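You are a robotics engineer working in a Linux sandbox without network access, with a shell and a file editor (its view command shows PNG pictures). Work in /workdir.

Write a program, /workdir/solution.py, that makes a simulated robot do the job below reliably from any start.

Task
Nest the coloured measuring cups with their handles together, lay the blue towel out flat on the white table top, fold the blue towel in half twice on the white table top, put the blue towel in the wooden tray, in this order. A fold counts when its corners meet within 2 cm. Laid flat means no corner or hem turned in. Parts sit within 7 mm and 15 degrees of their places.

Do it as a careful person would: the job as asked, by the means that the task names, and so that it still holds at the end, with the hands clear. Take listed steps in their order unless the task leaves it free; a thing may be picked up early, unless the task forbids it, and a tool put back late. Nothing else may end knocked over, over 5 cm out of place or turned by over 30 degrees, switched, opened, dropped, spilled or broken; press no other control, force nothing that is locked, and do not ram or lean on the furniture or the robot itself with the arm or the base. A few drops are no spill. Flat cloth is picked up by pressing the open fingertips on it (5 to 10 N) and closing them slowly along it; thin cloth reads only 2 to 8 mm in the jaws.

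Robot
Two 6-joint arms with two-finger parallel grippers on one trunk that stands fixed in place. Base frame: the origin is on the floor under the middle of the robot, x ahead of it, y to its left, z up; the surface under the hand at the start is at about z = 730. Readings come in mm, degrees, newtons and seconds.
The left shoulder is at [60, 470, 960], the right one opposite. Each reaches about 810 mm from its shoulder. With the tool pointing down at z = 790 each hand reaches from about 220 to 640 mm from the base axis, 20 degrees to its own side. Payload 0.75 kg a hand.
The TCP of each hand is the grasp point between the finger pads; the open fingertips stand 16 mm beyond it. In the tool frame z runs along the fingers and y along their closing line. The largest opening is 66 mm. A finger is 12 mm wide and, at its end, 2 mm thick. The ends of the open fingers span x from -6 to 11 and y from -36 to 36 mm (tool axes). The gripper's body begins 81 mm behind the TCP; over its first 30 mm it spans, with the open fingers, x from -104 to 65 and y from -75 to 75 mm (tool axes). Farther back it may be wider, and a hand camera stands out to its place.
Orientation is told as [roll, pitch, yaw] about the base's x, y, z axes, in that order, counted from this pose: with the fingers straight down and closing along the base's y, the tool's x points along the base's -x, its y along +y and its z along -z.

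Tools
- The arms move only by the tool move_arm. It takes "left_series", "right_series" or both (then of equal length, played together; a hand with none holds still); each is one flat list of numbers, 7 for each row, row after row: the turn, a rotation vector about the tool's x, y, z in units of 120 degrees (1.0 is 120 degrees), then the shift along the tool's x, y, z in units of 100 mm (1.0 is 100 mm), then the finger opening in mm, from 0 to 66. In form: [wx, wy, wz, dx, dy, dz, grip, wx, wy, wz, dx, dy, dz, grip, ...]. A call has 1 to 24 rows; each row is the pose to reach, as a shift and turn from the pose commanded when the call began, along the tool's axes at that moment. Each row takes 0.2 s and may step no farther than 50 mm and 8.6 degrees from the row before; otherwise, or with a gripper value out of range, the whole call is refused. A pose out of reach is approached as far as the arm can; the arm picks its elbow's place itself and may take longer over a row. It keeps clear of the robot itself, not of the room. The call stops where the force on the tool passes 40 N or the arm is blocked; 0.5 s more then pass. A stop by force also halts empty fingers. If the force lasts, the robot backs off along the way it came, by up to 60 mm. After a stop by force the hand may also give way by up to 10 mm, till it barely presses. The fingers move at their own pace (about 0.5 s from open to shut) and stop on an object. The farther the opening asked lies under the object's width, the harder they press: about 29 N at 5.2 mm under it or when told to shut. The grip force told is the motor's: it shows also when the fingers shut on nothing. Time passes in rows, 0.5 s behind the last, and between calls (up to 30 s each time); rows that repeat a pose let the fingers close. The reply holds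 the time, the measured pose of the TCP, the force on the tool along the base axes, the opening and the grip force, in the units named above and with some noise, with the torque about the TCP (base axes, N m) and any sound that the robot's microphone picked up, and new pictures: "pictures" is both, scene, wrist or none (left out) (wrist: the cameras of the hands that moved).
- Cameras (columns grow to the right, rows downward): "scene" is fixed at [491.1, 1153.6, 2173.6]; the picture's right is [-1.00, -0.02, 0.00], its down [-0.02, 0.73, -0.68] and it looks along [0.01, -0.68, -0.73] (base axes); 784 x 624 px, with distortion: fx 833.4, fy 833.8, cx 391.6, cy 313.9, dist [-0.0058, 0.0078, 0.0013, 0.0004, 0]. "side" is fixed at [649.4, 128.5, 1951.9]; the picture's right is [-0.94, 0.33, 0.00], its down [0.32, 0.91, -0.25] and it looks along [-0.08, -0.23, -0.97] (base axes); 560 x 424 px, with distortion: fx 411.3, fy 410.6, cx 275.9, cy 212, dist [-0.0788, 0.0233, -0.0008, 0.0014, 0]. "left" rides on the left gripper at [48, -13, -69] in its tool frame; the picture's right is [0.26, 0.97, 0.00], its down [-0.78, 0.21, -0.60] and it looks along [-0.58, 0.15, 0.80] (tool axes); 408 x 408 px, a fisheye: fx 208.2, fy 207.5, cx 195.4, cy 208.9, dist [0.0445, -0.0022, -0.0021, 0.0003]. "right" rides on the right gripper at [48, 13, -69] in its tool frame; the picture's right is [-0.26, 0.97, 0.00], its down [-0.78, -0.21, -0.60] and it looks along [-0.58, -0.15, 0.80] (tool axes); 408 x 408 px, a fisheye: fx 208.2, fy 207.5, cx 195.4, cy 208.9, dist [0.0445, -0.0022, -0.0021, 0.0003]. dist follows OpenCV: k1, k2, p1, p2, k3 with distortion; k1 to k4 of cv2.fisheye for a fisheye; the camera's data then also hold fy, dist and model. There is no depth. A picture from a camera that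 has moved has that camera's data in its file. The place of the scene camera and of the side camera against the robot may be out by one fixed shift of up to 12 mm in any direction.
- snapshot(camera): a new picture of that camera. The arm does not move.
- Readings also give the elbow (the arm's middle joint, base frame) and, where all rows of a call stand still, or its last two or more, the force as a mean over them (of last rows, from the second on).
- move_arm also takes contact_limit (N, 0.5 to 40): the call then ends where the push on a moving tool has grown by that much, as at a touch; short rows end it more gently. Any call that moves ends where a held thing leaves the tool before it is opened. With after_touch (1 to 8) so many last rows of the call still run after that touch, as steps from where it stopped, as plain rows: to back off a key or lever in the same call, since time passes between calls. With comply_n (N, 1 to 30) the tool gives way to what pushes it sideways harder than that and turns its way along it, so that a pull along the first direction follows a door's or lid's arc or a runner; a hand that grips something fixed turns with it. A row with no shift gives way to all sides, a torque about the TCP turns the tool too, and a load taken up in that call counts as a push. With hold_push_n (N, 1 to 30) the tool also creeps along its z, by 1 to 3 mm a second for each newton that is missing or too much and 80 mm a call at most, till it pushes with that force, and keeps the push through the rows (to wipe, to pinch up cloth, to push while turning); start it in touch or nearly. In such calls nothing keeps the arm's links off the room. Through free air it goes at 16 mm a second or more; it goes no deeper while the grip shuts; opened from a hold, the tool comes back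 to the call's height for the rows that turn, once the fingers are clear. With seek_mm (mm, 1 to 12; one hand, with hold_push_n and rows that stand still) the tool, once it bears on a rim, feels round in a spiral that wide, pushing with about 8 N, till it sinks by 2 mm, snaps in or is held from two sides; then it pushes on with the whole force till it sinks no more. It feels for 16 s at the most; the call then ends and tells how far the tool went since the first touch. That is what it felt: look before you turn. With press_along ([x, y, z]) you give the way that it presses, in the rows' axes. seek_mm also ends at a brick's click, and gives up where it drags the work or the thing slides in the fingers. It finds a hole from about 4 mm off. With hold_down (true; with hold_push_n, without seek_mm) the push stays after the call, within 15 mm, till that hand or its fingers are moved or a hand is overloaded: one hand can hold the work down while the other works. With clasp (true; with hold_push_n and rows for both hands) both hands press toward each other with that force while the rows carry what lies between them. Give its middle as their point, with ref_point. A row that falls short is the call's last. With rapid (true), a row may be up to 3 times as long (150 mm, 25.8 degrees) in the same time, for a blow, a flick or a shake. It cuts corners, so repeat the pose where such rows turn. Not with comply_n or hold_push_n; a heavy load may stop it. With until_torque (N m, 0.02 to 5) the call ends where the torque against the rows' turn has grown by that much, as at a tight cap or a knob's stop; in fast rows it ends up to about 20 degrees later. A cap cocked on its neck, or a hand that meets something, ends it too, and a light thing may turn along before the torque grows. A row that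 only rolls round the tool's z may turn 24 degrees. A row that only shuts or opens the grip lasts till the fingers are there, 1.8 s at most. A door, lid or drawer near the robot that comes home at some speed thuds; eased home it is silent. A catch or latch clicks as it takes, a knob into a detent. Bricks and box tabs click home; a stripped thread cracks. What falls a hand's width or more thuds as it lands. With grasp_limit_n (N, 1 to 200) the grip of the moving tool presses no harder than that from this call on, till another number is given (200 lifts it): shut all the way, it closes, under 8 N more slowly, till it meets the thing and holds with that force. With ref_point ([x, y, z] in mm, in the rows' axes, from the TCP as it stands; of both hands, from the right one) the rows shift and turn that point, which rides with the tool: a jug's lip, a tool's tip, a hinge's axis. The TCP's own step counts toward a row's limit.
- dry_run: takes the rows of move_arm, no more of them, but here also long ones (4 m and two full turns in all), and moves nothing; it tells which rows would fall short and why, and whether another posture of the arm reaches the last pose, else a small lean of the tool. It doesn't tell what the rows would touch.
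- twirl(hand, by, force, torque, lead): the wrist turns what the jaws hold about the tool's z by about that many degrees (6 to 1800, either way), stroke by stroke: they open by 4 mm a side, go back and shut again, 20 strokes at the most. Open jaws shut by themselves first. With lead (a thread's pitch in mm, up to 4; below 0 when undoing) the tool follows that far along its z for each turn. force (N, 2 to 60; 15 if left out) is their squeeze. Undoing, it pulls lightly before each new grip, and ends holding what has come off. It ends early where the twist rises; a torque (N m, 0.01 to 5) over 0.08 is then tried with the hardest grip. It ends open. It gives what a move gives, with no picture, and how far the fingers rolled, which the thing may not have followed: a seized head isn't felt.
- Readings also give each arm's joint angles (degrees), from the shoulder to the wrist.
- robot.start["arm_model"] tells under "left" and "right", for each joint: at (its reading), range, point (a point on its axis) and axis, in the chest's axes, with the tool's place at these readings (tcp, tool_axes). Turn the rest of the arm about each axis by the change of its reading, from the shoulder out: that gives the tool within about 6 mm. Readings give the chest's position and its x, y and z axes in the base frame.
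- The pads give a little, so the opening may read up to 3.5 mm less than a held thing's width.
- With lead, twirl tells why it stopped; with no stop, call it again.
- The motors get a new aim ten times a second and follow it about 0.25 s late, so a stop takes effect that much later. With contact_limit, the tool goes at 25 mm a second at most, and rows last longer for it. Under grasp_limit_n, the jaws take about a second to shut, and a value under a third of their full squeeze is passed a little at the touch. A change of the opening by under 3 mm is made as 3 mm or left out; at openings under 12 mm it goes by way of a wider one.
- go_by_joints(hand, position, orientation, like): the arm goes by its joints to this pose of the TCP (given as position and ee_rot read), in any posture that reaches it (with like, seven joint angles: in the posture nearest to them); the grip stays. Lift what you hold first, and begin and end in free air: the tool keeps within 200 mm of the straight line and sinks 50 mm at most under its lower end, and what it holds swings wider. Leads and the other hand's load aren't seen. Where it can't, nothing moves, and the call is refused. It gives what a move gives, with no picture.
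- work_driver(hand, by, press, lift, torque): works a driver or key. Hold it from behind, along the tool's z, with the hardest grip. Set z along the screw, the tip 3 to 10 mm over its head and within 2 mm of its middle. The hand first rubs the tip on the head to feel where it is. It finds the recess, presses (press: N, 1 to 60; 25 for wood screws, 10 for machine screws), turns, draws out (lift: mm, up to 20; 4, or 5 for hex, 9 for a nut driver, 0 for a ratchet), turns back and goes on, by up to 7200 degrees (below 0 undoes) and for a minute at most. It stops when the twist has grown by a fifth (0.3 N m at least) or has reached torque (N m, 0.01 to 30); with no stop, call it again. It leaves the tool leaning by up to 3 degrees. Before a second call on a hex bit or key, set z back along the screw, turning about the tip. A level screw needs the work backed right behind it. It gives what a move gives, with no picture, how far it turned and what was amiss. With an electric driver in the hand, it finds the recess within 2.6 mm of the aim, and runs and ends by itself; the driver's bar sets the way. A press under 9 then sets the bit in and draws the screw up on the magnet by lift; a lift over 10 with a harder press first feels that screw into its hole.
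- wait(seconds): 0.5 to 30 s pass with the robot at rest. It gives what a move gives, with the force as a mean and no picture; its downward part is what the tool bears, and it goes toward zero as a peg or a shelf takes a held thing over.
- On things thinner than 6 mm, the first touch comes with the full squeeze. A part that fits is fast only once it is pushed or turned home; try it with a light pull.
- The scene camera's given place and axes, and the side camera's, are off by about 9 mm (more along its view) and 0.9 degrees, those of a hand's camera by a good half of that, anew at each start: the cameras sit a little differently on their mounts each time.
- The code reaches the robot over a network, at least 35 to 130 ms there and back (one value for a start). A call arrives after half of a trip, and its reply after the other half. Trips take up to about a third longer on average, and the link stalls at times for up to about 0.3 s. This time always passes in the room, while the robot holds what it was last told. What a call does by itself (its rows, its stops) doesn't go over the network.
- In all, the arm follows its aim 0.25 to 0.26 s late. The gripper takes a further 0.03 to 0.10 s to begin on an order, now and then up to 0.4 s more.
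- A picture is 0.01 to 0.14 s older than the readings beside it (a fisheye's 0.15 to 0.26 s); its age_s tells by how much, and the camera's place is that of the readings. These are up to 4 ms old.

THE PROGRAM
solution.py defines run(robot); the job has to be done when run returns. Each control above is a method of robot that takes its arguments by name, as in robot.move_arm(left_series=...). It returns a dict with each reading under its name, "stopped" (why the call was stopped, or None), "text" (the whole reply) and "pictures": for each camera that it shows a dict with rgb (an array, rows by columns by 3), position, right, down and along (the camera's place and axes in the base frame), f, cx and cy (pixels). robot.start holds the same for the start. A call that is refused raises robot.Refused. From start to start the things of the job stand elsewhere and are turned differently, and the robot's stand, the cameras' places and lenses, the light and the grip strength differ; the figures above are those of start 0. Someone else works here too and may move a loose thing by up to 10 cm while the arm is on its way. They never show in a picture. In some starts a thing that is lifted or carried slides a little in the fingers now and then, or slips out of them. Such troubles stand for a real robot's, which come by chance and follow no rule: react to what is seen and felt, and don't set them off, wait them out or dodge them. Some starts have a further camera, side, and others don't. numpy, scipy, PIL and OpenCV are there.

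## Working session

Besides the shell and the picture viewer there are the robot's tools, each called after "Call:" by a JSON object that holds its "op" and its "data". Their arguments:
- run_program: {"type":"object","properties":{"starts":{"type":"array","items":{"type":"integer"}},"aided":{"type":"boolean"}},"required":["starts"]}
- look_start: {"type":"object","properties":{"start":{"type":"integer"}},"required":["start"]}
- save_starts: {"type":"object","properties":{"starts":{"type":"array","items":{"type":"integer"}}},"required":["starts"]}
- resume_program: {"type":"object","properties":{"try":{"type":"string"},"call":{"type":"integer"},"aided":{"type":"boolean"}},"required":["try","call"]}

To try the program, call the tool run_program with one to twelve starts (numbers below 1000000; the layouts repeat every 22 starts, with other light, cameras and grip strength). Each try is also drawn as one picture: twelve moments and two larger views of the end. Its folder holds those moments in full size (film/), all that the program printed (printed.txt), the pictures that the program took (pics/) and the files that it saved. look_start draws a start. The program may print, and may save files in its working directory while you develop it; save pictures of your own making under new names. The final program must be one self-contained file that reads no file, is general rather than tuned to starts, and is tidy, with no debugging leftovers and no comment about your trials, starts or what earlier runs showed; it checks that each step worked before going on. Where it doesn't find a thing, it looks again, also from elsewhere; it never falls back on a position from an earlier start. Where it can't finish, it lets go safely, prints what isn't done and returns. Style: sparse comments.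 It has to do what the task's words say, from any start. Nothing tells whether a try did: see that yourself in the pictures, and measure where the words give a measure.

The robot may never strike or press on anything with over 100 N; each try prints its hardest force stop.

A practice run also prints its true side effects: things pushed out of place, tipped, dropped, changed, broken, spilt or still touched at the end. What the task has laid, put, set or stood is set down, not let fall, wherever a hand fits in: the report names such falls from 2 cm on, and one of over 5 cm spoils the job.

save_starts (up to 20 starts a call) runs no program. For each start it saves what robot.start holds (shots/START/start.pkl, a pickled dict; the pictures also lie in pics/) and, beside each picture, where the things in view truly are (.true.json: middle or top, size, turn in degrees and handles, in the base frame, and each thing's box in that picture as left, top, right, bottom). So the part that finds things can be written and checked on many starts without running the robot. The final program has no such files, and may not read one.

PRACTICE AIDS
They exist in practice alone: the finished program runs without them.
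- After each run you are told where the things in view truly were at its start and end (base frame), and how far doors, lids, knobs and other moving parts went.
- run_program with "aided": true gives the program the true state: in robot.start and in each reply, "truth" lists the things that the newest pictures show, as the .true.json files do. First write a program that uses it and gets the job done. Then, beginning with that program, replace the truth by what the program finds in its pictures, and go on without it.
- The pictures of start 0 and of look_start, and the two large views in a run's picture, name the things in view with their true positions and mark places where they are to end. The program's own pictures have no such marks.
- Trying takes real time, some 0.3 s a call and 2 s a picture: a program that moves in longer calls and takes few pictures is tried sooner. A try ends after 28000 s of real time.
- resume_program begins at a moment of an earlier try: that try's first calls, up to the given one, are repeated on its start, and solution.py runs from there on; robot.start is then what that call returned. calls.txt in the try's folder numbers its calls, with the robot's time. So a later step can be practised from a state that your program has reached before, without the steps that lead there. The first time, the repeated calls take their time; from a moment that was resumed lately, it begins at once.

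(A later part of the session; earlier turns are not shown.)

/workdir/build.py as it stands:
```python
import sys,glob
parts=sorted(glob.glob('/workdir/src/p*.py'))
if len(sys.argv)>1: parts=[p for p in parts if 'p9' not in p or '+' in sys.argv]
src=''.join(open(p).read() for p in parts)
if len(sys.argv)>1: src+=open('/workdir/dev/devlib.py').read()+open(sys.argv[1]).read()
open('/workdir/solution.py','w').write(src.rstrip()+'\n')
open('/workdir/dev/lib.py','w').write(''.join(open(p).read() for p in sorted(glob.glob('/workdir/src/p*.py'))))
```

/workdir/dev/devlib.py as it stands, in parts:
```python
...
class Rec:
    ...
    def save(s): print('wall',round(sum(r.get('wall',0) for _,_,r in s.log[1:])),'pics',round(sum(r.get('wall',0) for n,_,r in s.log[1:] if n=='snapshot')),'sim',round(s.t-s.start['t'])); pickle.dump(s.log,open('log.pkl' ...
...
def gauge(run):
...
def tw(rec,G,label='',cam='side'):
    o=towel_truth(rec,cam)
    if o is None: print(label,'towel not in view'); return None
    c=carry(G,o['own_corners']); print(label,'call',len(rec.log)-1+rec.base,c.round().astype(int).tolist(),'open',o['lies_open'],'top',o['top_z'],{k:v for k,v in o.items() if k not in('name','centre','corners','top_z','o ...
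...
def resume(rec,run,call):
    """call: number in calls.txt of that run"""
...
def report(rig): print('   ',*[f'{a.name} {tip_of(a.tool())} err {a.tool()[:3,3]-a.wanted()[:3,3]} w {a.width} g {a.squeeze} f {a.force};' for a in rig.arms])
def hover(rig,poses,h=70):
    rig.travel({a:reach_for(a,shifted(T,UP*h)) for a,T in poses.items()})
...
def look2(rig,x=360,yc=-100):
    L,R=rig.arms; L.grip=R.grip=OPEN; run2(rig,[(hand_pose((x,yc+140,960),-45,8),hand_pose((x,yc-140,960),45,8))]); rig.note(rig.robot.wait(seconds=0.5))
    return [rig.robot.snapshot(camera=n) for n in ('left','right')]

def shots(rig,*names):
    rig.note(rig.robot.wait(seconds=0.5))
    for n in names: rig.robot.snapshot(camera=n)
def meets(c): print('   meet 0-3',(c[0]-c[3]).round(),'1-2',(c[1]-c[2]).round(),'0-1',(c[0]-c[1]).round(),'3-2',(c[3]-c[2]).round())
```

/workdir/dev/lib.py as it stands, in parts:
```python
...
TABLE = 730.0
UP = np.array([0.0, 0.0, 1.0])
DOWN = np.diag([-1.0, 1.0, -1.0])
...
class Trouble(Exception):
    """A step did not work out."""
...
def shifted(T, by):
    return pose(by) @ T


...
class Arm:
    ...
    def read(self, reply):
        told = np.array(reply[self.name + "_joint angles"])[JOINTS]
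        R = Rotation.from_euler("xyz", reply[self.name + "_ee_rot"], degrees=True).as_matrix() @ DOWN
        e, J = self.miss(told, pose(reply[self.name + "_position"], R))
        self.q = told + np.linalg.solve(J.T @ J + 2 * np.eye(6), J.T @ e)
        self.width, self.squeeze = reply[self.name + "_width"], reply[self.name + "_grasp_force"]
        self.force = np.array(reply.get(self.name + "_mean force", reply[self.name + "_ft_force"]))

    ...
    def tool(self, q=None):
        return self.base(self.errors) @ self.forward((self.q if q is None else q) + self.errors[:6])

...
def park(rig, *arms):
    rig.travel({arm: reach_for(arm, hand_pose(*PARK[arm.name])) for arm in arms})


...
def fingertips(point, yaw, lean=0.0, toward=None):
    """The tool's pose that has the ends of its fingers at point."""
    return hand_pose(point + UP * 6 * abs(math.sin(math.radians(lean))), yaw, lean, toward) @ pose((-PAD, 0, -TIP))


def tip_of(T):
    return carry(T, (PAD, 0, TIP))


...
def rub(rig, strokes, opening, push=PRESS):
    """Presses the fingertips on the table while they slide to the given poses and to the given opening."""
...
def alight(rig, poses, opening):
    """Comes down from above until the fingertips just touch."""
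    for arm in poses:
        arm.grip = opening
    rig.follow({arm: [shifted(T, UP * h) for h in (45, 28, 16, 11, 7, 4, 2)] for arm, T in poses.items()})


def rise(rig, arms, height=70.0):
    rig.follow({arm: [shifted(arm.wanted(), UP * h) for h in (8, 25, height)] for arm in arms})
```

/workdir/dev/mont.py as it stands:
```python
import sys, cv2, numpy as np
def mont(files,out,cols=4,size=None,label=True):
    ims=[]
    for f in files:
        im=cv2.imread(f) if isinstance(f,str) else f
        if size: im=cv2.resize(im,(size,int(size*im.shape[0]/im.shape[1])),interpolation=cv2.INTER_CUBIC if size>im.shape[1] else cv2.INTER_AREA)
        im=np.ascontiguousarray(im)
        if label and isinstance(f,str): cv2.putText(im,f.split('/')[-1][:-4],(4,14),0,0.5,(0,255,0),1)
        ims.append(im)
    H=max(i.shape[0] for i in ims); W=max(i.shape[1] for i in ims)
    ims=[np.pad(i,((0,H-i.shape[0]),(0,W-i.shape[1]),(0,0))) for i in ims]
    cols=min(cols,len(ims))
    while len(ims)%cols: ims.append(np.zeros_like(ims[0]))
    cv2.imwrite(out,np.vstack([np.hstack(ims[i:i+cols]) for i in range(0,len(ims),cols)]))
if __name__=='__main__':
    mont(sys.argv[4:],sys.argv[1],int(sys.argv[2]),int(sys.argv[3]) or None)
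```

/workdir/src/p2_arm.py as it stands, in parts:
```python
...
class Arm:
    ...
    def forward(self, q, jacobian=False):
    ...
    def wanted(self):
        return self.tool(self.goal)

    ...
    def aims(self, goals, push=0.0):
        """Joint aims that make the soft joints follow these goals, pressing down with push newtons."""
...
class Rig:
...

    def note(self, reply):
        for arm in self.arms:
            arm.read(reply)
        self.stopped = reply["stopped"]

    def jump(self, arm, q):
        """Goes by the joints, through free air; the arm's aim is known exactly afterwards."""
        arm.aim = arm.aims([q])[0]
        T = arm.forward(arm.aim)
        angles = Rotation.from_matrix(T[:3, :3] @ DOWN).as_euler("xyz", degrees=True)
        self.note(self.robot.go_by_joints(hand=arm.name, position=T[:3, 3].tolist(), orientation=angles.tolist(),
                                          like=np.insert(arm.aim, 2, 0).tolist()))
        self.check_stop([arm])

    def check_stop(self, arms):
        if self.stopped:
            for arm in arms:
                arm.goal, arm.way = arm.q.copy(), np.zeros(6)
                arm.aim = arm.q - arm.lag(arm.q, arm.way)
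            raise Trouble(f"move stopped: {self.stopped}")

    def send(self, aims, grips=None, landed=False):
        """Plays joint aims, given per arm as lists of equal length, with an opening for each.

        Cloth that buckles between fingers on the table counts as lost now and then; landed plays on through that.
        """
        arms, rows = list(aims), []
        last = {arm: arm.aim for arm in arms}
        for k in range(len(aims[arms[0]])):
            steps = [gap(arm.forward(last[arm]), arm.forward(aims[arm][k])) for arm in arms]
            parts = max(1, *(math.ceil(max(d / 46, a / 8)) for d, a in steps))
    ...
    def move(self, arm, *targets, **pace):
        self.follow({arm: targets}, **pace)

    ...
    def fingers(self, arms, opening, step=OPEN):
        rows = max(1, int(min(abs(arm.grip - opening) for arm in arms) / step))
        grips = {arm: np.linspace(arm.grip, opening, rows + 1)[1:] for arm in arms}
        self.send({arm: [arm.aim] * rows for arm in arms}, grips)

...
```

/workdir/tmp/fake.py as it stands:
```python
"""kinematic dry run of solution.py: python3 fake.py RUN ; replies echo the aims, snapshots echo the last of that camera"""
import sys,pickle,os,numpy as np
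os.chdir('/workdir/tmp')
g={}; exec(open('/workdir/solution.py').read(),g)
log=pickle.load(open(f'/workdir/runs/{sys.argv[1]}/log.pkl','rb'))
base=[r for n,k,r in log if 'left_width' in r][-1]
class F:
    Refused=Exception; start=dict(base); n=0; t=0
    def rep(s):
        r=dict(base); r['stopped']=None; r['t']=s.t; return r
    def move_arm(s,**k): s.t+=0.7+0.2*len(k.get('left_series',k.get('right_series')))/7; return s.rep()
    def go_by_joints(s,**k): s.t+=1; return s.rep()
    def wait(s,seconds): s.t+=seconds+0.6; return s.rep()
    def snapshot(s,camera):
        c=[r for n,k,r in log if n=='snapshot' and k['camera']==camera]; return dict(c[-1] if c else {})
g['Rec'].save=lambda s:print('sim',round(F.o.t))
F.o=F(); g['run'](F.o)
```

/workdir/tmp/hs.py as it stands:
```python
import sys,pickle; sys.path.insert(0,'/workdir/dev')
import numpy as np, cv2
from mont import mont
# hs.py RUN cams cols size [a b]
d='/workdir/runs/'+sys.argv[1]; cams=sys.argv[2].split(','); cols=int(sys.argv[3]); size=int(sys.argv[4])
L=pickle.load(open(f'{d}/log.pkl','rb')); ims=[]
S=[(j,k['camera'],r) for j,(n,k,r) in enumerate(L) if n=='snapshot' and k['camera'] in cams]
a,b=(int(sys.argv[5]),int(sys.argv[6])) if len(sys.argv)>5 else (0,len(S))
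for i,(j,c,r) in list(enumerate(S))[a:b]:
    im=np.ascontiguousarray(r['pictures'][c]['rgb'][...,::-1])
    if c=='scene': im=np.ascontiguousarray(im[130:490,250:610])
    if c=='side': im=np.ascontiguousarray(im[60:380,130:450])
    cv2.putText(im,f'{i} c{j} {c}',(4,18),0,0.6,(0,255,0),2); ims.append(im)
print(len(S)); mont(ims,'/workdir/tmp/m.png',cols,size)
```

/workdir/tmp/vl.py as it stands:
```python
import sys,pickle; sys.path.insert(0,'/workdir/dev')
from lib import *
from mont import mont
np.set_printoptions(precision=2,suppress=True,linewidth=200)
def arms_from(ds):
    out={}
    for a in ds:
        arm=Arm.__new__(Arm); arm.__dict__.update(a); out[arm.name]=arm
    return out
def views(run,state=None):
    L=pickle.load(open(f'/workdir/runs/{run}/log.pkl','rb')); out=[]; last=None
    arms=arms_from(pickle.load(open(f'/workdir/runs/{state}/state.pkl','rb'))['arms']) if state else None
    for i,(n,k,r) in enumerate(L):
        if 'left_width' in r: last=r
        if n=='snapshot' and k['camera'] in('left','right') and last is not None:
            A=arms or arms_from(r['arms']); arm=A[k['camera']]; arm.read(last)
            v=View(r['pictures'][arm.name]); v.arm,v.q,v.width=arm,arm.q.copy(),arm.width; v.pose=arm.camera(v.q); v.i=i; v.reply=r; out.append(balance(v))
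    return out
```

View /workdir/tmp/m.png

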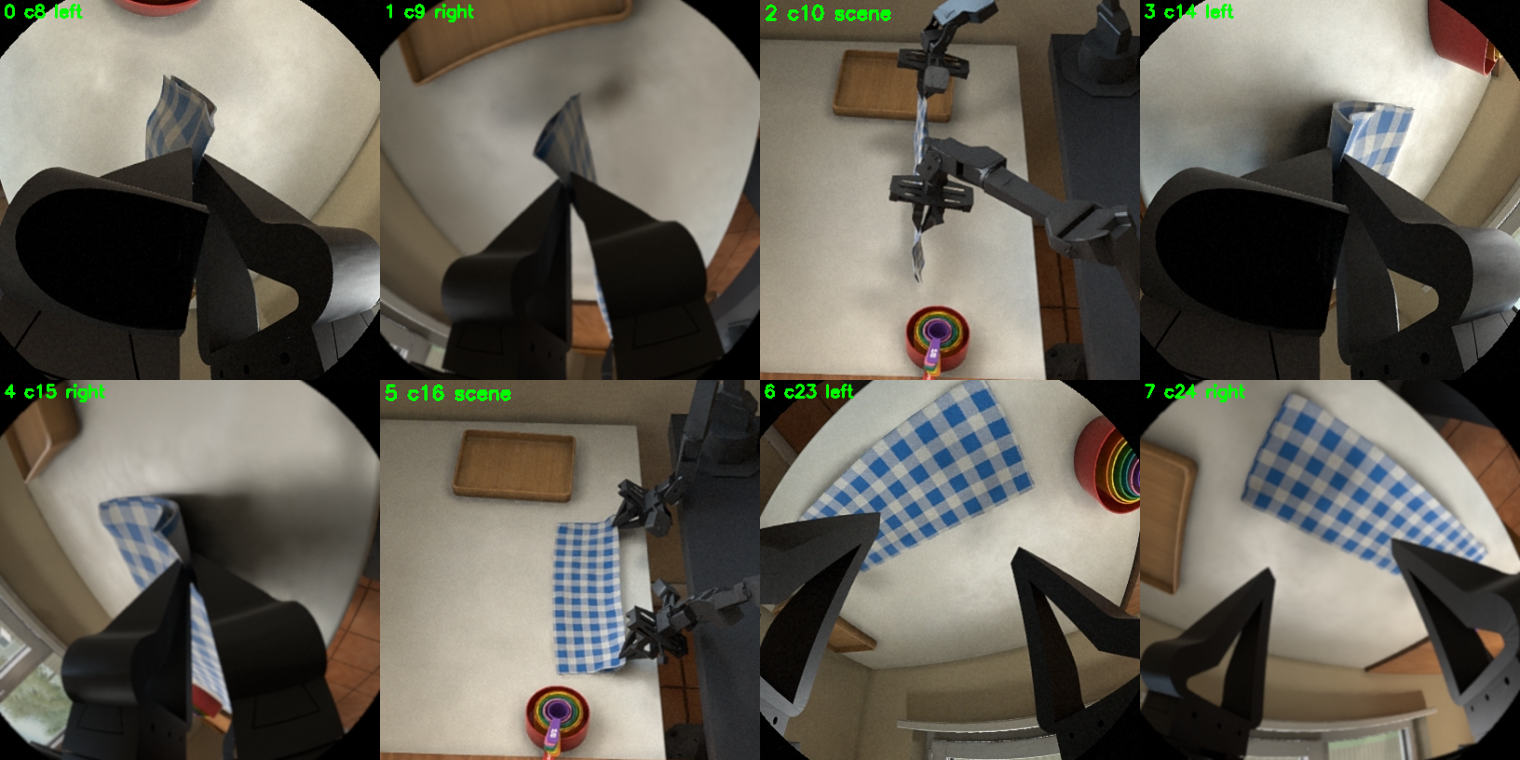

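```bash
cd /workdir; head -c 900 runs/028_start0/printed.txt; cat tmp/lg.py; python3 - <<'EOF'
import sys; sys.path.insert(0,'tmp')
from vl import *
L=pickle.load(open('runs/028_start0/log.pkl','rb'))
for i,(n,k,r) in enumerate(L):
    if n in('move_arm',) and r['arms']:
        A=arms_from(r['arms']); s=''
        for a in A.values():
            a.read(r); s+=f' {a.name} q-aim {a.q-a.aim} tip {tip_of(a.tool()).round()} f {a.force}'
        print(i,s,(r['stopped'] or '')[:30])
EOF
```

```text
c call 428 [[570, 119, 731], [577, -309, 731], [284, -315, 734], [279, 116, 731]] open 1.0 top 738.0 
    left [425.6  94.2 733.3] err [ 1.3 -1.5  1.3] w 49.9 g 0.1 f [-4.4  4.   2.3]; right [ 431.8 -288.4  733.8] err [1.7 1.4 1.8] w 49.9 g 0.1 f [-4.5 -3.2  3.5];
STOP stopped in row 12 (left hand): the held thing left the tool;
    left [425.8  93.5 732.4] err [ 1.4 -2.1  2.4] w 2.3 g 28.7 f [-2.7  3.5  6.1]; right [ 433.1 -288.7  733.2] err [2.9 1.1 3.2] w 2.1 g 29.6 f [ 1.5  0.3 11.1];
    left [481.7  93.7 894.8] err [ 1.5 -1.6 13.8] w 2.3 g 28.5 f [ 1.  -1.4 -2.4]; right [ 481.5 -290.   886.3] err [ 1.4 -0.3  5.2] w 2.1 g 29.2 f [ 0.6  1.1 -3.9];
top call 438 [[482, 120, 768], [488, -307, 758], [484, -312, 756], [475, 119, 768]] open 0.11 top 912.0 
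   meet 0-3 [7. 1. 0.] 1-2 [4. 5. 2.] 0-1 [ -6. 427.  10.] 3-2 [ -9. 431.  12.]
    left [319.6  89.9 755.2] err [ 4.4 -5.5 11.2] w 2.3import pickle,sys
L=pickle.load(open(f'/workdir/runs/{sys.argv[1]}/log.pkl','rb'))
for i,(n,k,r) in list(enumerate(L))[int(sys.argv[2]):int(sys.argv[3])]:
    if 'left_width' in r: print(i,n,len(k.get('left_series',k.get('right_series',[])))//7,r['t'],*[f"| {h[0]} {r[h+'_position']} w {r[h+'_width']} g {r[h+'_grasp_force']} f {r[h+'_ft_force']}" for h in ('left','right')],r.get('stopped') or '')
2  left q-aim [ 0.2   0.63 -0.55 -0.06  0.61  0.39] tip [424.  95. 800.] f [ 0.6 -1.   1.5] right q-aim [ 0.23 -0.14  1.18 -0.07 -0.06  0.34] tip [ 430. -290.  802.] f [-4.8 -1.3  1. ] 
3  left q-aim [ 0.13  0.42  0.4  -0.04  0.43 -0.03] tip [426.  94. 733.] f [-4.4  4.   2.3] right q-aim [-0.11  0.15  0.77 -0.04  0.04  0.11] tip [ 432. -288.  734.] f [-4.5 -3.2  3.5] 
4  left q-aim [ 0.04 -0.76 -0.34  0.07  0.42 -0.1 ] tip [425.  94. 732.] f [-1.2  0.8  4.6] right q-aim [ 0.06 -0.86 -0.01 -0.28  0.1   0.12] tip [ 433. -289.  733.] f [-1.3 -0.2  6.3] stopped in row 12 (left hand):
5  left q-aim [ 0.04 -0.76 -0.34  0.05  0.22 -0.1 ] tip [426.  94. 732.] f [-2.7  3.5  6.1] right q-aim [-0.   -0.85  0.02 -0.1  -0.08 -0.09] tip [ 433. -289.  733.] f [ 1.5  0.3 11.1] 
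6  left q-aim [-0.01  1.51  0.57  0.64  0.3  -0.38] tip [482.  94. 895.] f [ 1.  -1.4 -2.4] right q-aim [-0.11  1.54  0.86  0.54  0.1  -0.62] tip [ 482. -290.  886.] f [ 0.6  1.1 -3.9] 
12  left q-aim [-0.3  -0.78 -0.56 -0.21  0.19 -0.13] tip [320.  90. 755.] f [0.2 0.4 2.5] right q-aim [-0.24 -1.02 -0.45  0.41  0.06 -0.42] tip [ 320. -284.  752.] f [1.5 1.3 2.7] 
18  left q-aim [-0.24 -0.71 -0.15 -1.08  0.27  0.98] tip [320.  92. 754.] f [ 1.01 -1.42  1.39] right q-aim [-0.14 -0.91 -0.32  0.34  0.2  -0.36] tip [ 320. -285.  752.] f [0.61 1.12 1.64] 
20  left q-aim [ -6.06  12.49  -3.39 -10.82  -6.58   8.57] tip [309.  92. 755.] f [ 1.6 -4.7 -4.1] right q-aim [ -9.81  20.67  -4.42 -30.89   0.01  26.33] tip [ 305. -289.  752.] f [ 2.2  2.4 -6.2] 
21  left q-aim [-3.71  5.86  1.94 -0.04 -8.99 -3.74] tip [370.  40. 894.] f [-4.6  7.4 -0.2] right q-aim [ -3.02   9.39   1.32  -0.3  -11.37  -3.73] tip [ 368. -238.  891.] f [-3.7 -1.5 -1.8] 
26  left q-aim [ -3.57  10.68   2.91   1.15 -13.52  -4.26] tip [333. 329. 923.] f [ 4. -3.  0.] right q-aim [ -3.07   9.39   1.05  -0.02 -11.05  -3.74] tip [ 368. -238.  892.] f [-2.1 -1.6 -0.7] 
27  left q-aim [ -3.64  10.48   3.25   1.15 -13.49  -4.18] tip [332. 330. 923.] f [ 5.3 -2.6 -1. ] right q-aim [-3.34  9.6  -6.25 -1.28 -4.15 -2.68] tip [420. -95. 751.] f [-6.  -5.6  1.1] 
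28  left q-aim [ -3.65  10.45   3.31   1.14 -13.5   -4.19] tip [331. 330. 923.] f [ 1.4 -0.4  1.5] right q-aim [-3.4   4.99 -9.36 -1.82  0.28 -1.93] tip [433. -82. 736.] f [5.6 4.9 5.3] stopped in row 5 (right hand):
```

```bash
cd /workdir; python3 - <<'EOF'
import sys; sys.path.insert(0,'tmp')
from vl import *
L=pickle.load(open('runs/028_start0/log.pkl','rb'))
for i in (12,20,21):
    print(L[i][2]['text']); print()
import glob,collections
C=collections.Counter()
for f in sorted(glob.glob('runs/*/log.pkl')):
    try: L=pickle.load(open(f,'rb'))
    except Exception as e: continue
    for i,e in enumerate(L):
        if isinstance(e,tuple) and len(e)==3 and isinstance(e[2],dict):
            for line in e[2].get('text','').split('\n'):
                if not line.startswith(('t:','left','right','chest')): C[re.sub(r'[-\d.]+','#',line)[:150]]+=1
for k,v in C.most_common(30): print(v,k)
EOF
```

```text
t: 606.6
left_position: [308.0, 93.5, 760.0]
left_ee_rot: [38.4, -4.4, -85.4]
left_ft_force: [0.2, 0.4, 2.5]
left_torque: [-0.09, 0.17, -0.06]
left_width: 2.3
left_grasp_force: 29.1
left_joint angles: [71.8, 36.6, 0.0, 109.5, -65.7, 40.3, 42.4]
left_elbow: [131.2, 254.9, 1165.0]
right_position: [312.9, -291.8, 760.9]
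right_ee_rot: [-40.4, -0.6, 87.6]
right_ft_force: [1.5, 1.3, 2.7]
right_torque: [0.01, 0.17, 0.0]
right_width: 2.1
right_grasp_force: 29.0
right_joint angles: [55.8, 24.0, 0.0, 147.6, -113.0, 36.4, 79.0]
right_elbow: [159.0, -323.9, 1210.2]
left joints allow a turn about the tool's z of: [30.0, -130.0]
right joints allow a turn about the tool's z of: [90.0, -30.0]
chest position: [0.1, 0.0, 959.9]
chest axes: [[1.0, 0.0, 0.0], [0.0, 1.0, 0.0], [0.0, 0.0, 1.0]]

t: 610.5
left_position: [297.0, 95.4, 760.0]
left_ee_rot: [38.4, -4.0, -85.3]
left_ft_force: [1.6, -4.7, -4.1]
left_torque: [-0.13, 0.11, -0.08]
left_width: 16.4
left_grasp_force: 0.2
left_joint angles: [73.3, 36.3, 0.0, 110.3, -64.9, 41.2, 43.2]
left_elbow: [125.0, 253.9, 1167.1]
left hand out of reach, approached as far as the arm can: row 2 (row 2: the arm would meet the robot's body; short by 10.0 mm and 0.0 degrees)
right_position: [297.2, -295.8, 760.3]
right_ee_rot: [-39.7, 0.6, 88.0]
right_ft_force: [2.2, 2.4, -6.2]
right_torque: [0.05, 0.04, 0.05]
right_width: 16.1
right_grasp_force: 0.1
right_joint angles: [58.7, 23.4, 0.0, 149.4, -110.2, 36.7, 78.4]
right_elbow: [150.1, -322.0, 1211.9]
right hand out of reach, approached as far as the arm can: row 2 (row 2: the arm would meet the robot's body; short by 7.0 mm and 0.0 degrees)
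left joints allow a turn about the tool's z of: [0.0, -130.0]
right joints allow a turn about the tool's z of: [90.0, 0.0]
chest position: [0.1, 0.0, 959.9]
chest axes: [[1.0, 0.0, 0.0], [0.0, 1.0, 0.0], [0.0, 0.0, 1.0]]

t: 613.0
left_position: [371.7, 36.9, 909.4]
left_ee_rot: [-3.3, -11.3, -40.0]
left_ft_force: [-4.6, 7.4, -0.2]
left_torque: [-0.05, -0.14, -0.04]
left_width: 66.0
left_grasp_force: 0.1
left_joint angles: [54.1, 30.7, 0.0, 75.2, 0.6, 62.3, 13.5]
left_elbow: [179.9, 304.0, 1187.0]
right_position: [370.7, -236.5, 907.1]
right_ee_rot: [1.6, -11.1, 45.2]
right_ft_force: [-3.7, -1.5, -1.8]
right_torque: [0.02, -0.11, -0.03]
right_width: 66.0
right_grasp_force: 0.0
right_joint angles: [35.1, 6.1, 0.0, 113.7, 4.6, 49.7, -12.9]
right_elbow: [135.2, -418.2, 1252.1]
left joints allow a turn about the tool's z of: [190.0, -160.0]
right joints allow a turn about the tool's z of: [180.0, -160.0]
chest position: [0.1, 0.0, 959.9]
chest axes: [[1.0, 0.0, 0.0], [0.0, 1.0, 0.0], [0.0, 0.0, 1.0]]

362 taken
6 stopped in row # (left hand): the held thing left the tool; the commanded pose is now the measured one
1 stopped in row # (right hand): the held thing left the tool; the commanded pose is now the measured one
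1 stops so far: #, the hardest at # N
1 stopped in row # (right hand): the force on the tool passed its limit at # N (the readings are from after the stop); the commanded pose is now the mea
```

```bash
cd /workdir; python3 - <<'EOF'
p='src/p2_arm.py'; s=open(p).read()
old=s[s.index("    def note(self"):s.index("    def send(self")]
new='''    def note(self, reply):
        for arm in self.arms:
            arm.read(reply)
        self.stopped = reply["stopped"] or ("out of reach" if "out of reach" in reply["text"] else None)

    def command(self, arm, aim):
        """Goes by the joints; unlike rows, this does not depend on what was commanded before."""
        T = arm.forward(aim)
        angles = Rotation.from_matrix(T[:3, :3] @ DOWN).as_euler("xyz", degrees=True)
        try:
            self.note(self.robot.go_by_joints(hand=arm.name, position=T[:3, 3].tolist(), orientation=angles.tolist(),
                                              like=np.insert(aim, 2, 0).tolist()))
        except self.robot.Refused as refusal:
            self.stopped = str(refusal)
        arm.aim = arm.q.copy() if self.stopped else aim

    def jump(self, arm, q):
        self.command(arm, arm.aims([q])[0])
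        self.check_stop([arm])

    def check_stop(self, arms):
        """After a stop the arms are told to stay where they are."""
        reason = self.stopped
        if reason:
            for arm in arms:
                arm.goal, arm.way = arm.q.copy(), np.zeros(6)
                self.command(arm, arm.aims([arm.goal])[0])
            raise Trouble(f"move stopped: {reason}")

'''
s=s.replace(old,new)
s=s.replace('''                for arm in arms:
                    arm.aim = arm.q.copy()
''','''                for arm in arms:
                    self.command(arm, rows[played - 1][arm][0])
''')
open(p,'w').write(s)
EOF
cat > dev/e8.py <<'EOF'

def run(robot):
    rec=Rec(robot)
    try:
        rig=resume(rec,'028_start0',452); G=gauge('010_start0'); L,R=rig.arms
        for a in rig.arms: rig.jump(a,a.goal)
        c=tw(rec,G,'c'); report(rig)
        m=c.mean(0)-(72,0,0); m[2]=TABLE; P={R:fingertips(m,0)}; park(rig,L)
        hover(rig,P); alight(rig,P,60); report(rig); rub(rig,P,0); report(rig); shots(rig,'right')
        rig.move(R,shifted(P[R],UP*10),shifted(P[R],UP*80),step=15); shots(rig,'right','scene'); meets(tw(rec,G,'lifting'))
        rig.move(R,shifted(P[R],UP*220),step=20); report(rig); shots(rig,'right','scene'); meets(tw(rec,G,'up'))
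        def way(pts,**k): rig.move(R,*[fingertips(np.array([420,y,TABLE+z]),0,lean,90) for y,z,lean in pts],**k)
        way([(40,220,20),(30,190,20),(0,170,22),(-50,150,25),(-130,80,35),(-195,14,40)],step=15); report(rig); shots(rig,'right','scene'); meets(tw(rec,G,'down'))
        rig.fingers([R],20); rig.move(R,shifted(R.wanted(),(0,-30,12)),shifted(R.wanted(),(0,-50,70)),step=15)
        look2(rig,380); c=tw(rec,G,'released'); meets(c)
    finally: rec.save()
EOF
python3 build.py dev/e8.py; python3 tmp/fake.py 025_start0 2>&1 | tail -1
```

```text
sim 36
```

Call:
{"op": "resume_program", "data": {"try": "028_start0", "call": 452, "aided": true}}

```text
start 0: the program ran to its end; ended at 655 s after 34 calls; force stops 0; side effects: none; picture: runs/029_start0/film.png
truly, at the start (base frame, mm): plastic measure middle [636.0, 111.0, 753.0], turned 6.0 degrees; plastic measure middle [681.0, -105.0, 753.0], turned 37.0 degrees; plastic measure middle [308.0, 231.0, 753.0], turned -155.0 degrees; plastic measure middle [350.0, 98.0, 752.0], turned 174.0 degrees; plastic measure middle [545.0, 270.0, 752.0], turned 146.0 degrees; plastic measure middle [519.0, -9.0, 752.0], turned -3.0 degrees; plastic measure middle [337.0, -41.0, 751.0], turned 172.0 degrees; blue towel middle [505.0, -223.0, 758.0], its own corners [[544.0, -225.0, 731.0], [477.0, -349.0, 731.0], [553.0, -265.0, 731.0], [487.0, -93.0, 731.0]], 18% lying open; white table top top [595.0, -190.0, 730.0], turned 90.0 degrees; wooden tray top [555.0, -499.0, 736.0], turned -93.0 degrees
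truly, at the end (base frame, mm): plastic measure middle [452.0, 262.0, 753.0], turned 81.0 degrees; plastic measure middle [448.0, 263.0, 757.0], turned 85.0 degrees; plastic measure middle [450.0, 265.0, 761.0], turned 82.0 degrees; plastic measure middle [452.0, 267.0, 764.0], turned 79.0 degrees; plastic measure middle [452.0, 270.0, 768.0], turned 79.0 degrees; plastic measure middle [453.0, 270.0, 771.0], turned 79.0 degrees; plastic measure middle [451.0, 272.0, 775.0], turned 81.0 degrees; blue towel middle [409.0, -85.0, 747.0], its own corners [[482.0, 14.0, 731.0], [433.0, -50.0, 731.0], [424.0, -88.0, 731.0], [366.0, 43.0, 731.0]], 26% lying open; white table top top [595.0, -190.0, 730.0], turned 90.0 degrees; wooden tray top [555.0, -499.0, 736.0], turned -93.0 degrees; wooden tray middle [555.0, -499.0, 745.0], turned -93.0 degrees
c call 455 [[447, 120, 732], [449, -312, 732], [447, -314, 731], [442, 121, 731]] open 0.52 top 744.0 
    left [331.4  41.3 926.6] err [  2.1   0.6 -18.7] w 66.0 g 0.1 f [ 0.4 -1.  -3.2]; right [ 331.9 -241.2  936.3] err [ 2.5 -0.7 -9. ] w 66.0 g 0.0 f [ 0.7  0.7 -3.1];
    left [296.4 332.6 983.5] err [-1.4  1.3 -2.1] w 66.0 g 0.1 f [ 4.5 -3.   0.9]; right [374.7 -95.1 733.9] err [0.7 1.4 2. ] w 60.1 g 0.1 f [-4.3 -6.   2.7];
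STOP stopped in row 7 (right hand): the held thing left the tool;
    left [296.4 332.3 983.5] err [-1.4  1.  -2.1] w 66.0 g 0.1 f [-1.9 -0.5  0. ]; right [375.3 -96.6 733.2] err [ 1.4 -0.1  3.2] w 1.8 g 29.3 f [-0.9 -2.8 17.1];
lifting call 468 [[443, 84, 731], [444, -273, 732], [438, -294, 731], [434, 102, 731]] open 0.44 top 824.0 
   meet 0-3 [  9. -18.   0.] 1-2 [ 7. 21.  1.] 0-1 [ -2. 357.  -1.] 3-2 [ -4. 396.   0.]
    left [296.5 332.2 983.5] err [-1.2  1.  -2. ] w 66.0 g 0.0 f [ 0.4 -0.6 -1.4]; right [374.8 -96.8 948.2] err [ 0.8 -0.2 -1.8] w 1.8 g 28.9 f [ 0.3 -0.1 -3.3];
up call 473 [[425, -85, 738], [399, -104, 740], [392, -170, 731], [399, -35, 731]] open 0.13 top 964.0 
   meet 0-3 [ 26. -50.   7.] 1-2 [ 7. 66.  9.] 0-1 [26. 19. -2.] 3-2 [  7. 135.   0.]
    left [296.5 332.3 983.7] err [-1.2  1.  -1.8] w 66.0 g 0.1 f [-0.6 -0.6 -0.3]; right [ 420.  -194.4  750.6] err [0.  0.6 2.7] w 1.8 g 28.9 f [0.8 0.4 2.7];
down call 479 [[477, 15, 731], [428, -50, 731], [420, -87, 731], [362, 43, 731]] open 0.25 top 783.0 
   meet 0-3 [115. -28.   0.] 1-2 [ 8. 37.  0.] 0-1 [49. 65.  0.] 3-2 [-58. 130.   0.]
released call 486 [[478, 15, 731], [429, -49, 731], [420, -87, 731], [362, 44, 731]] open 0.26 top 783.0 
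   meet 0-3 [116. -29.   0.] 1-2 [ 9. 38.  0.] 0-1 [49. 64.  0.] 3-2 [-58. 131.   0.]
wall 174 pics 21 sim 40
```

```bash
cd /workdir; python3 tmp/hs.py 029_start0 left,right,scene 4 380
```

```text
9
```

View /workdir/tmp/m.png

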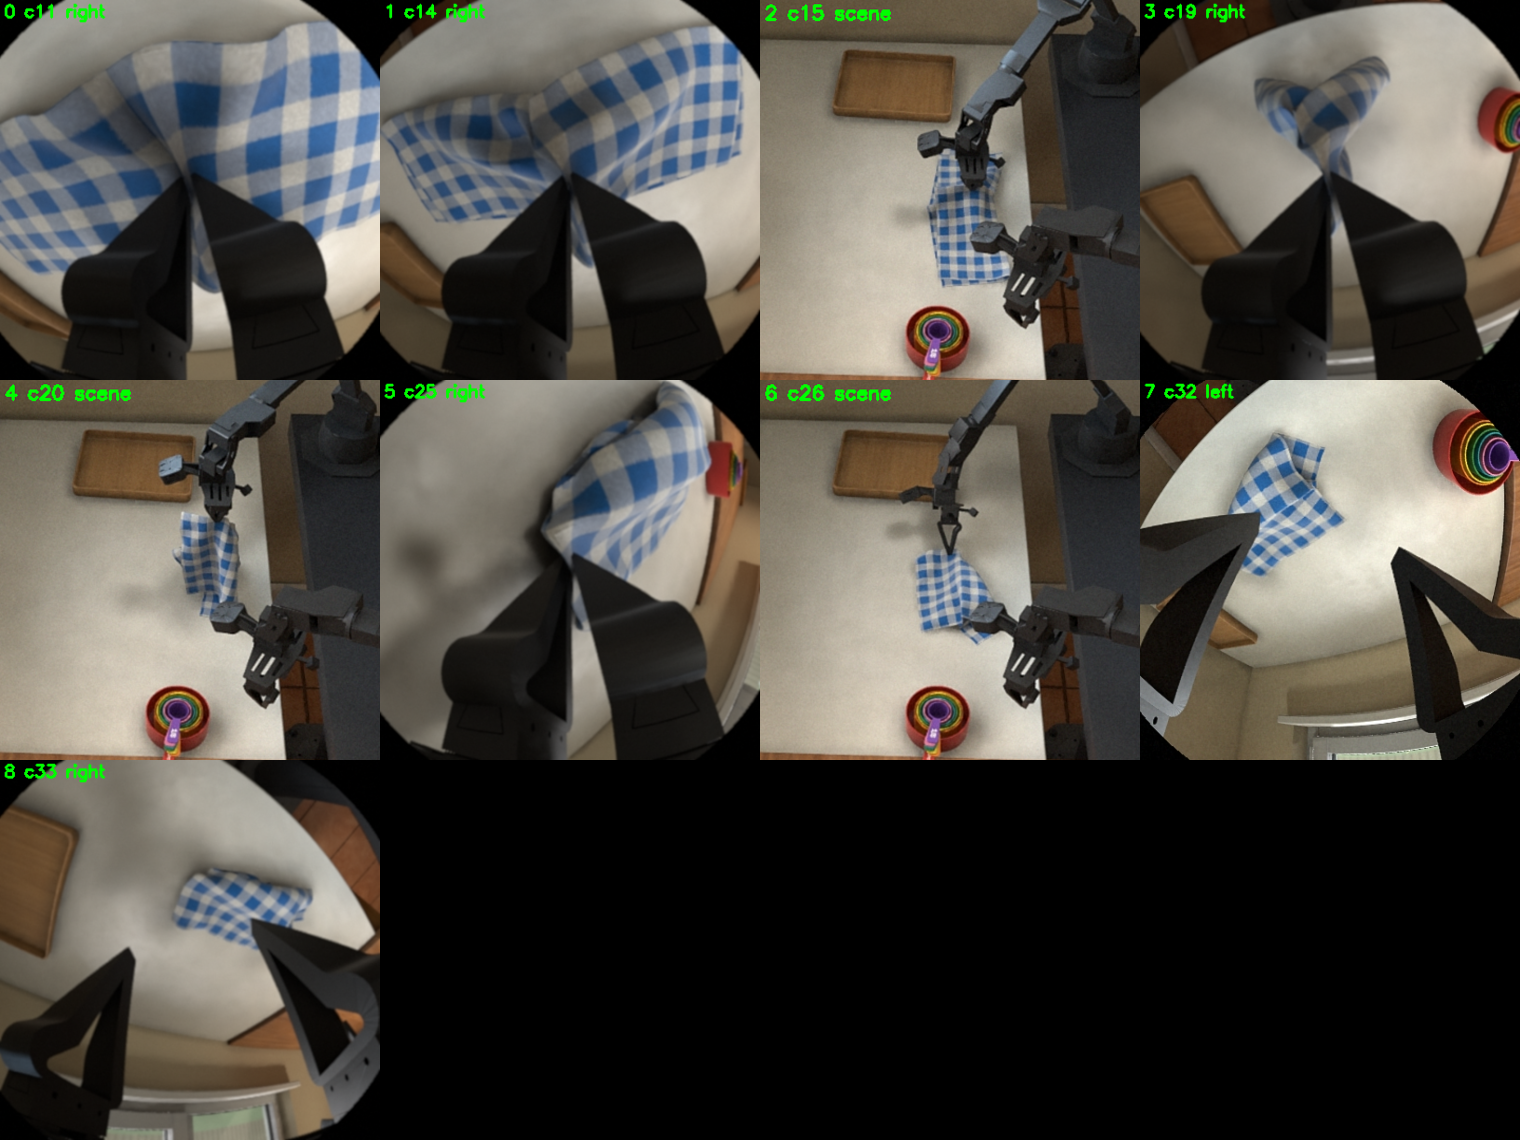

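```bash
cd /workdir; cat > dev/e9.py <<'EOF'

def run(robot):
    rec=Rec(robot)
    try:
        rig=resume(rec,'028_start0',452); G=gauge('010_start0'); L,R=rig.arms
        for a in rig.arms: rig.jump(a,a.goal)
        park(rig,L)
        for name,(dx,dy),yaw,opening,push in (('mid hard',(-72,0),0,60,18),('mid soft',(-72,-60),0,60,2),('F edge',(-138,0),0,60,7),('O edge',(-4,-60),0,60,7),('across F',(-128,-130),90,60,7)):
            c=tw(rec,G,name); m=c.mean(0)+(dx,dy,0); m[2]=TABLE; P={R:fingertips(m,yaw)}
            hover(rig,P,50); alight(rig,P,opening); rub(rig,P,0,push); print('   width',R.width,R.force); shots(rig,'right'); d=tw(rec,G,'  shut'); print('   moved',(d-c).round().tolist())
            rub(rig,P,opening,push); rise(rig,[R],50)
        tw(rec,G,'end')
    finally: rec.save()
EOF
python3 build.py dev/e9.py; python3 tmp/fake.py 028_start0 2>&1 | tail -1
```

```text
sim 73
```

Call:
{"op": "resume_program", "data": {"try": "028_start0", "call": 452, "aided": true}}

```text
start 0: the program ran to its end; ended at 715 s after 49 calls; force stops 0; side effects: none; picture: runs/030_start0/film.png
truly, at the start (base frame, mm): plastic measure middle [636.0, 111.0, 753.0], turned 6.0 degrees; plastic measure middle [681.0, -105.0, 753.0], turned 37.0 degrees; plastic measure middle [308.0, 231.0, 753.0], turned -155.0 degrees; plastic measure middle [350.0, 98.0, 752.0], turned 174.0 degrees; plastic measure middle [545.0, 270.0, 752.0], turned 146.0 degrees; plastic measure middle [519.0, -9.0, 752.0], turned -3.0 degrees; plastic measure middle [337.0, -41.0, 751.0], turned 172.0 degrees; blue towel middle [505.0, -223.0, 758.0], its own corners [[544.0, -225.0, 731.0], [477.0, -349.0, 731.0], [553.0, -265.0, 731.0], [487.0, -93.0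, 731.0]], 18% lying open; white table top top [595.0, -190.0, 730.0], turned 90.0 degrees; wooden tray top [555.0, -499.0, 736.0], turned -93.0 degrees
truly, at the end (base frame, mm): plastic measure middle [452.0, 262.0, 753.0], turned 81.0 degrees; plastic measure middle [448.0, 263.0, 757.0], turned 85.0 degrees; plastic measure middle [450.0, 265.0, 761.0], turned 82.0 degrees; plastic measure middle [452.0, 267.0, 764.0], turned 79.0 degrees; plastic measure middle [452.0, 270.0, 768.0], turned 79.0 degrees; plastic measure middle [453.0, 270.0, 771.0], turned 79.0 degrees; plastic measure middle [451.0, 272.0, 775.0], turned 81.0 degrees; blue towel middle [377.0, -121.0, 733.0], its own corners [[443.0, 85.0, 732.0], [449.0, -314.0, 732.0], [444.0, -329.0, 731.0], [440.0, 86.0, 731.0]], 48% lying open; white table top top [595.0, -190.0, 730.0], turned 90.0 degrees; wooden tray top [555.0, -499.0, 736.0], turned -93.0 degrees; wooden tray middle [555.0, -499.0, 745.0], turned -93.0 degrees
mid hard call 456 [[447, 120, 732], [449, -312, 732], [447, -314, 731], [442, 121, 731]] open 0.52 top 744.0 
   width 2.1 [ 1.9 -1.1 33.1]
  shut call 462 [[444, 104, 733], [446, -297, 733], [444, -303, 731], [440, 111, 731]] open 0.47 top 759.0 
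   moved [[-3.0, -16.0, 1.0], [-3.0, 15.0, 1.0], [-3.0, 11.0, 0.0], [-2.0, -10.0, 0.0]]
mid soft call 465 [[445, 100, 732], [447, -316, 733], [445, -323, 731], [441, 104, 731]] open 0.49 top 747.0 
   width 3.1 [-1.2 -1.2 12.2]
  shut call 471 [[443, 87, 732], [447, -292, 733], [444, -305, 731], [439, 89, 731]] open 0.45 top 782.0 
   moved [[-2.0, -13.0, 0.0], [-0.0, 24.0, 0.0], [-1.0, 18.0, 0.0], [-2.0, -15.0, 0.0]]
F edge call 474 [[443, 92, 732], [450, -314, 732], [445, -329, 731], [439, 94, 731]] open 0.49 top 752.0 
   width 10.7 [-0.9 -0.8 15. ]
  shut call 480 [[428, 86, 732], [438, -307, 732], [433, -322, 731], [425, 89, 731]] open 0.46 top 761.0 
   moved [[-15.0, -6.0, 0.0], [-12.0, 7.0, 0.0], [-12.0, 7.0, 0.0], [-14.0, -5.0, 0.0]]
O edge call 483 [[432, 92, 732], [438, -311, 732], [432, -325, 731], [429, 94, 731]] open 0.48 top 752.0 
   width 12.0 [ 0.4 -1.9 21.1]
  shut call 489 [[440, 80, 732], [449, -293, 732], [444, -309, 731], [437, 82, 731]] open 0.46 top 758.0 
   moved [[8.0, -12.0, 0.0], [11.0, 18.0, 0.0], [12.0, 16.0, 0.0], [8.0, -12.0, 0.0]]
across F call 492 [[438, 86, 732], [442, -313, 732], [434, -330, 731], [436, 87, 731]] open 0.49 top 752.0 
   width 4.4 [ 0.   0.6 19.8]
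  shut call 498 [[439, 86, 732], [417, -319, 732], [410, -333, 731], [436, 87, 731]] open 0.46 top 761.0 
   moved [[1.0, 0.0, 0.0], [-25.0, -6.0, 0.0], [-24.0, -3.0, 0.0], [0.0, 0.0, 0.0]]
end call 501 [[439, 86, 732], [446, -313, 732], [441, -328, 731], [436, 87, 731]] open 0.48 top 751.0 
wall 390 pics 24 sim 100
```

```bash
cd /workdir; python3 tmp/hs.py 030_start0 left,right,scene 3 420; cat runs/030_start0/printed.txt | cut -c1-160 | head -12
```

```text
5
mid hard call 456 [[447, 120, 732], [449, -312, 732], [447, -314, 731], [442, 121, 731]] open 0.52 top 744.0 
   width 2.1 [ 1.9 -1.1 33.1]
  shut call 462 [[444, 104, 733], [446, -297, 733], [444, -303, 731], [440, 111, 731]] open 0.47 top 759.0 
   moved [[-3.0, -16.0, 1.0], [-3.0, 15.0, 1.0], [-3.0, 11.0, 0.0], [-2.0, -10.0, 0.0]]
mid soft call 465 [[445, 100, 732], [447, -316, 733], [445, -323, 731], [441, 104, 731]] open 0.49 top 747.0 
   width 3.1 [-1.2 -1.2 12.2]
  shut call 471 [[443, 87, 732], [447, -292, 733], [444, -305, 731], [439, 89, 731]] open 0.45 top 782.0 
   moved [[-2.0, -13.0, 0.0], [-0.0, 24.0, 0.0], [-1.0, 18.0, 0.0], [-2.0, -15.0, 0.0]]
F edge call 474 [[443, 92, 732], [450, -314, 732], [445, -329, 731], [439, 94, 731]] open 0.49 top 752.0 
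   width 10.7 [-0.9 -0.8 15. ]
  shut call 480 [[428, 86, 732], [438, -307, 732], [433, -322, 731], [425, 89, 731]] open 0.46 top 761.0 
   moved [[-15.0, -6.0, 0.0], [-12.0, 7.0, 0.0], [-12.0, 7.0, 0.0], [-14.0, -5.0, 0.0]]
```

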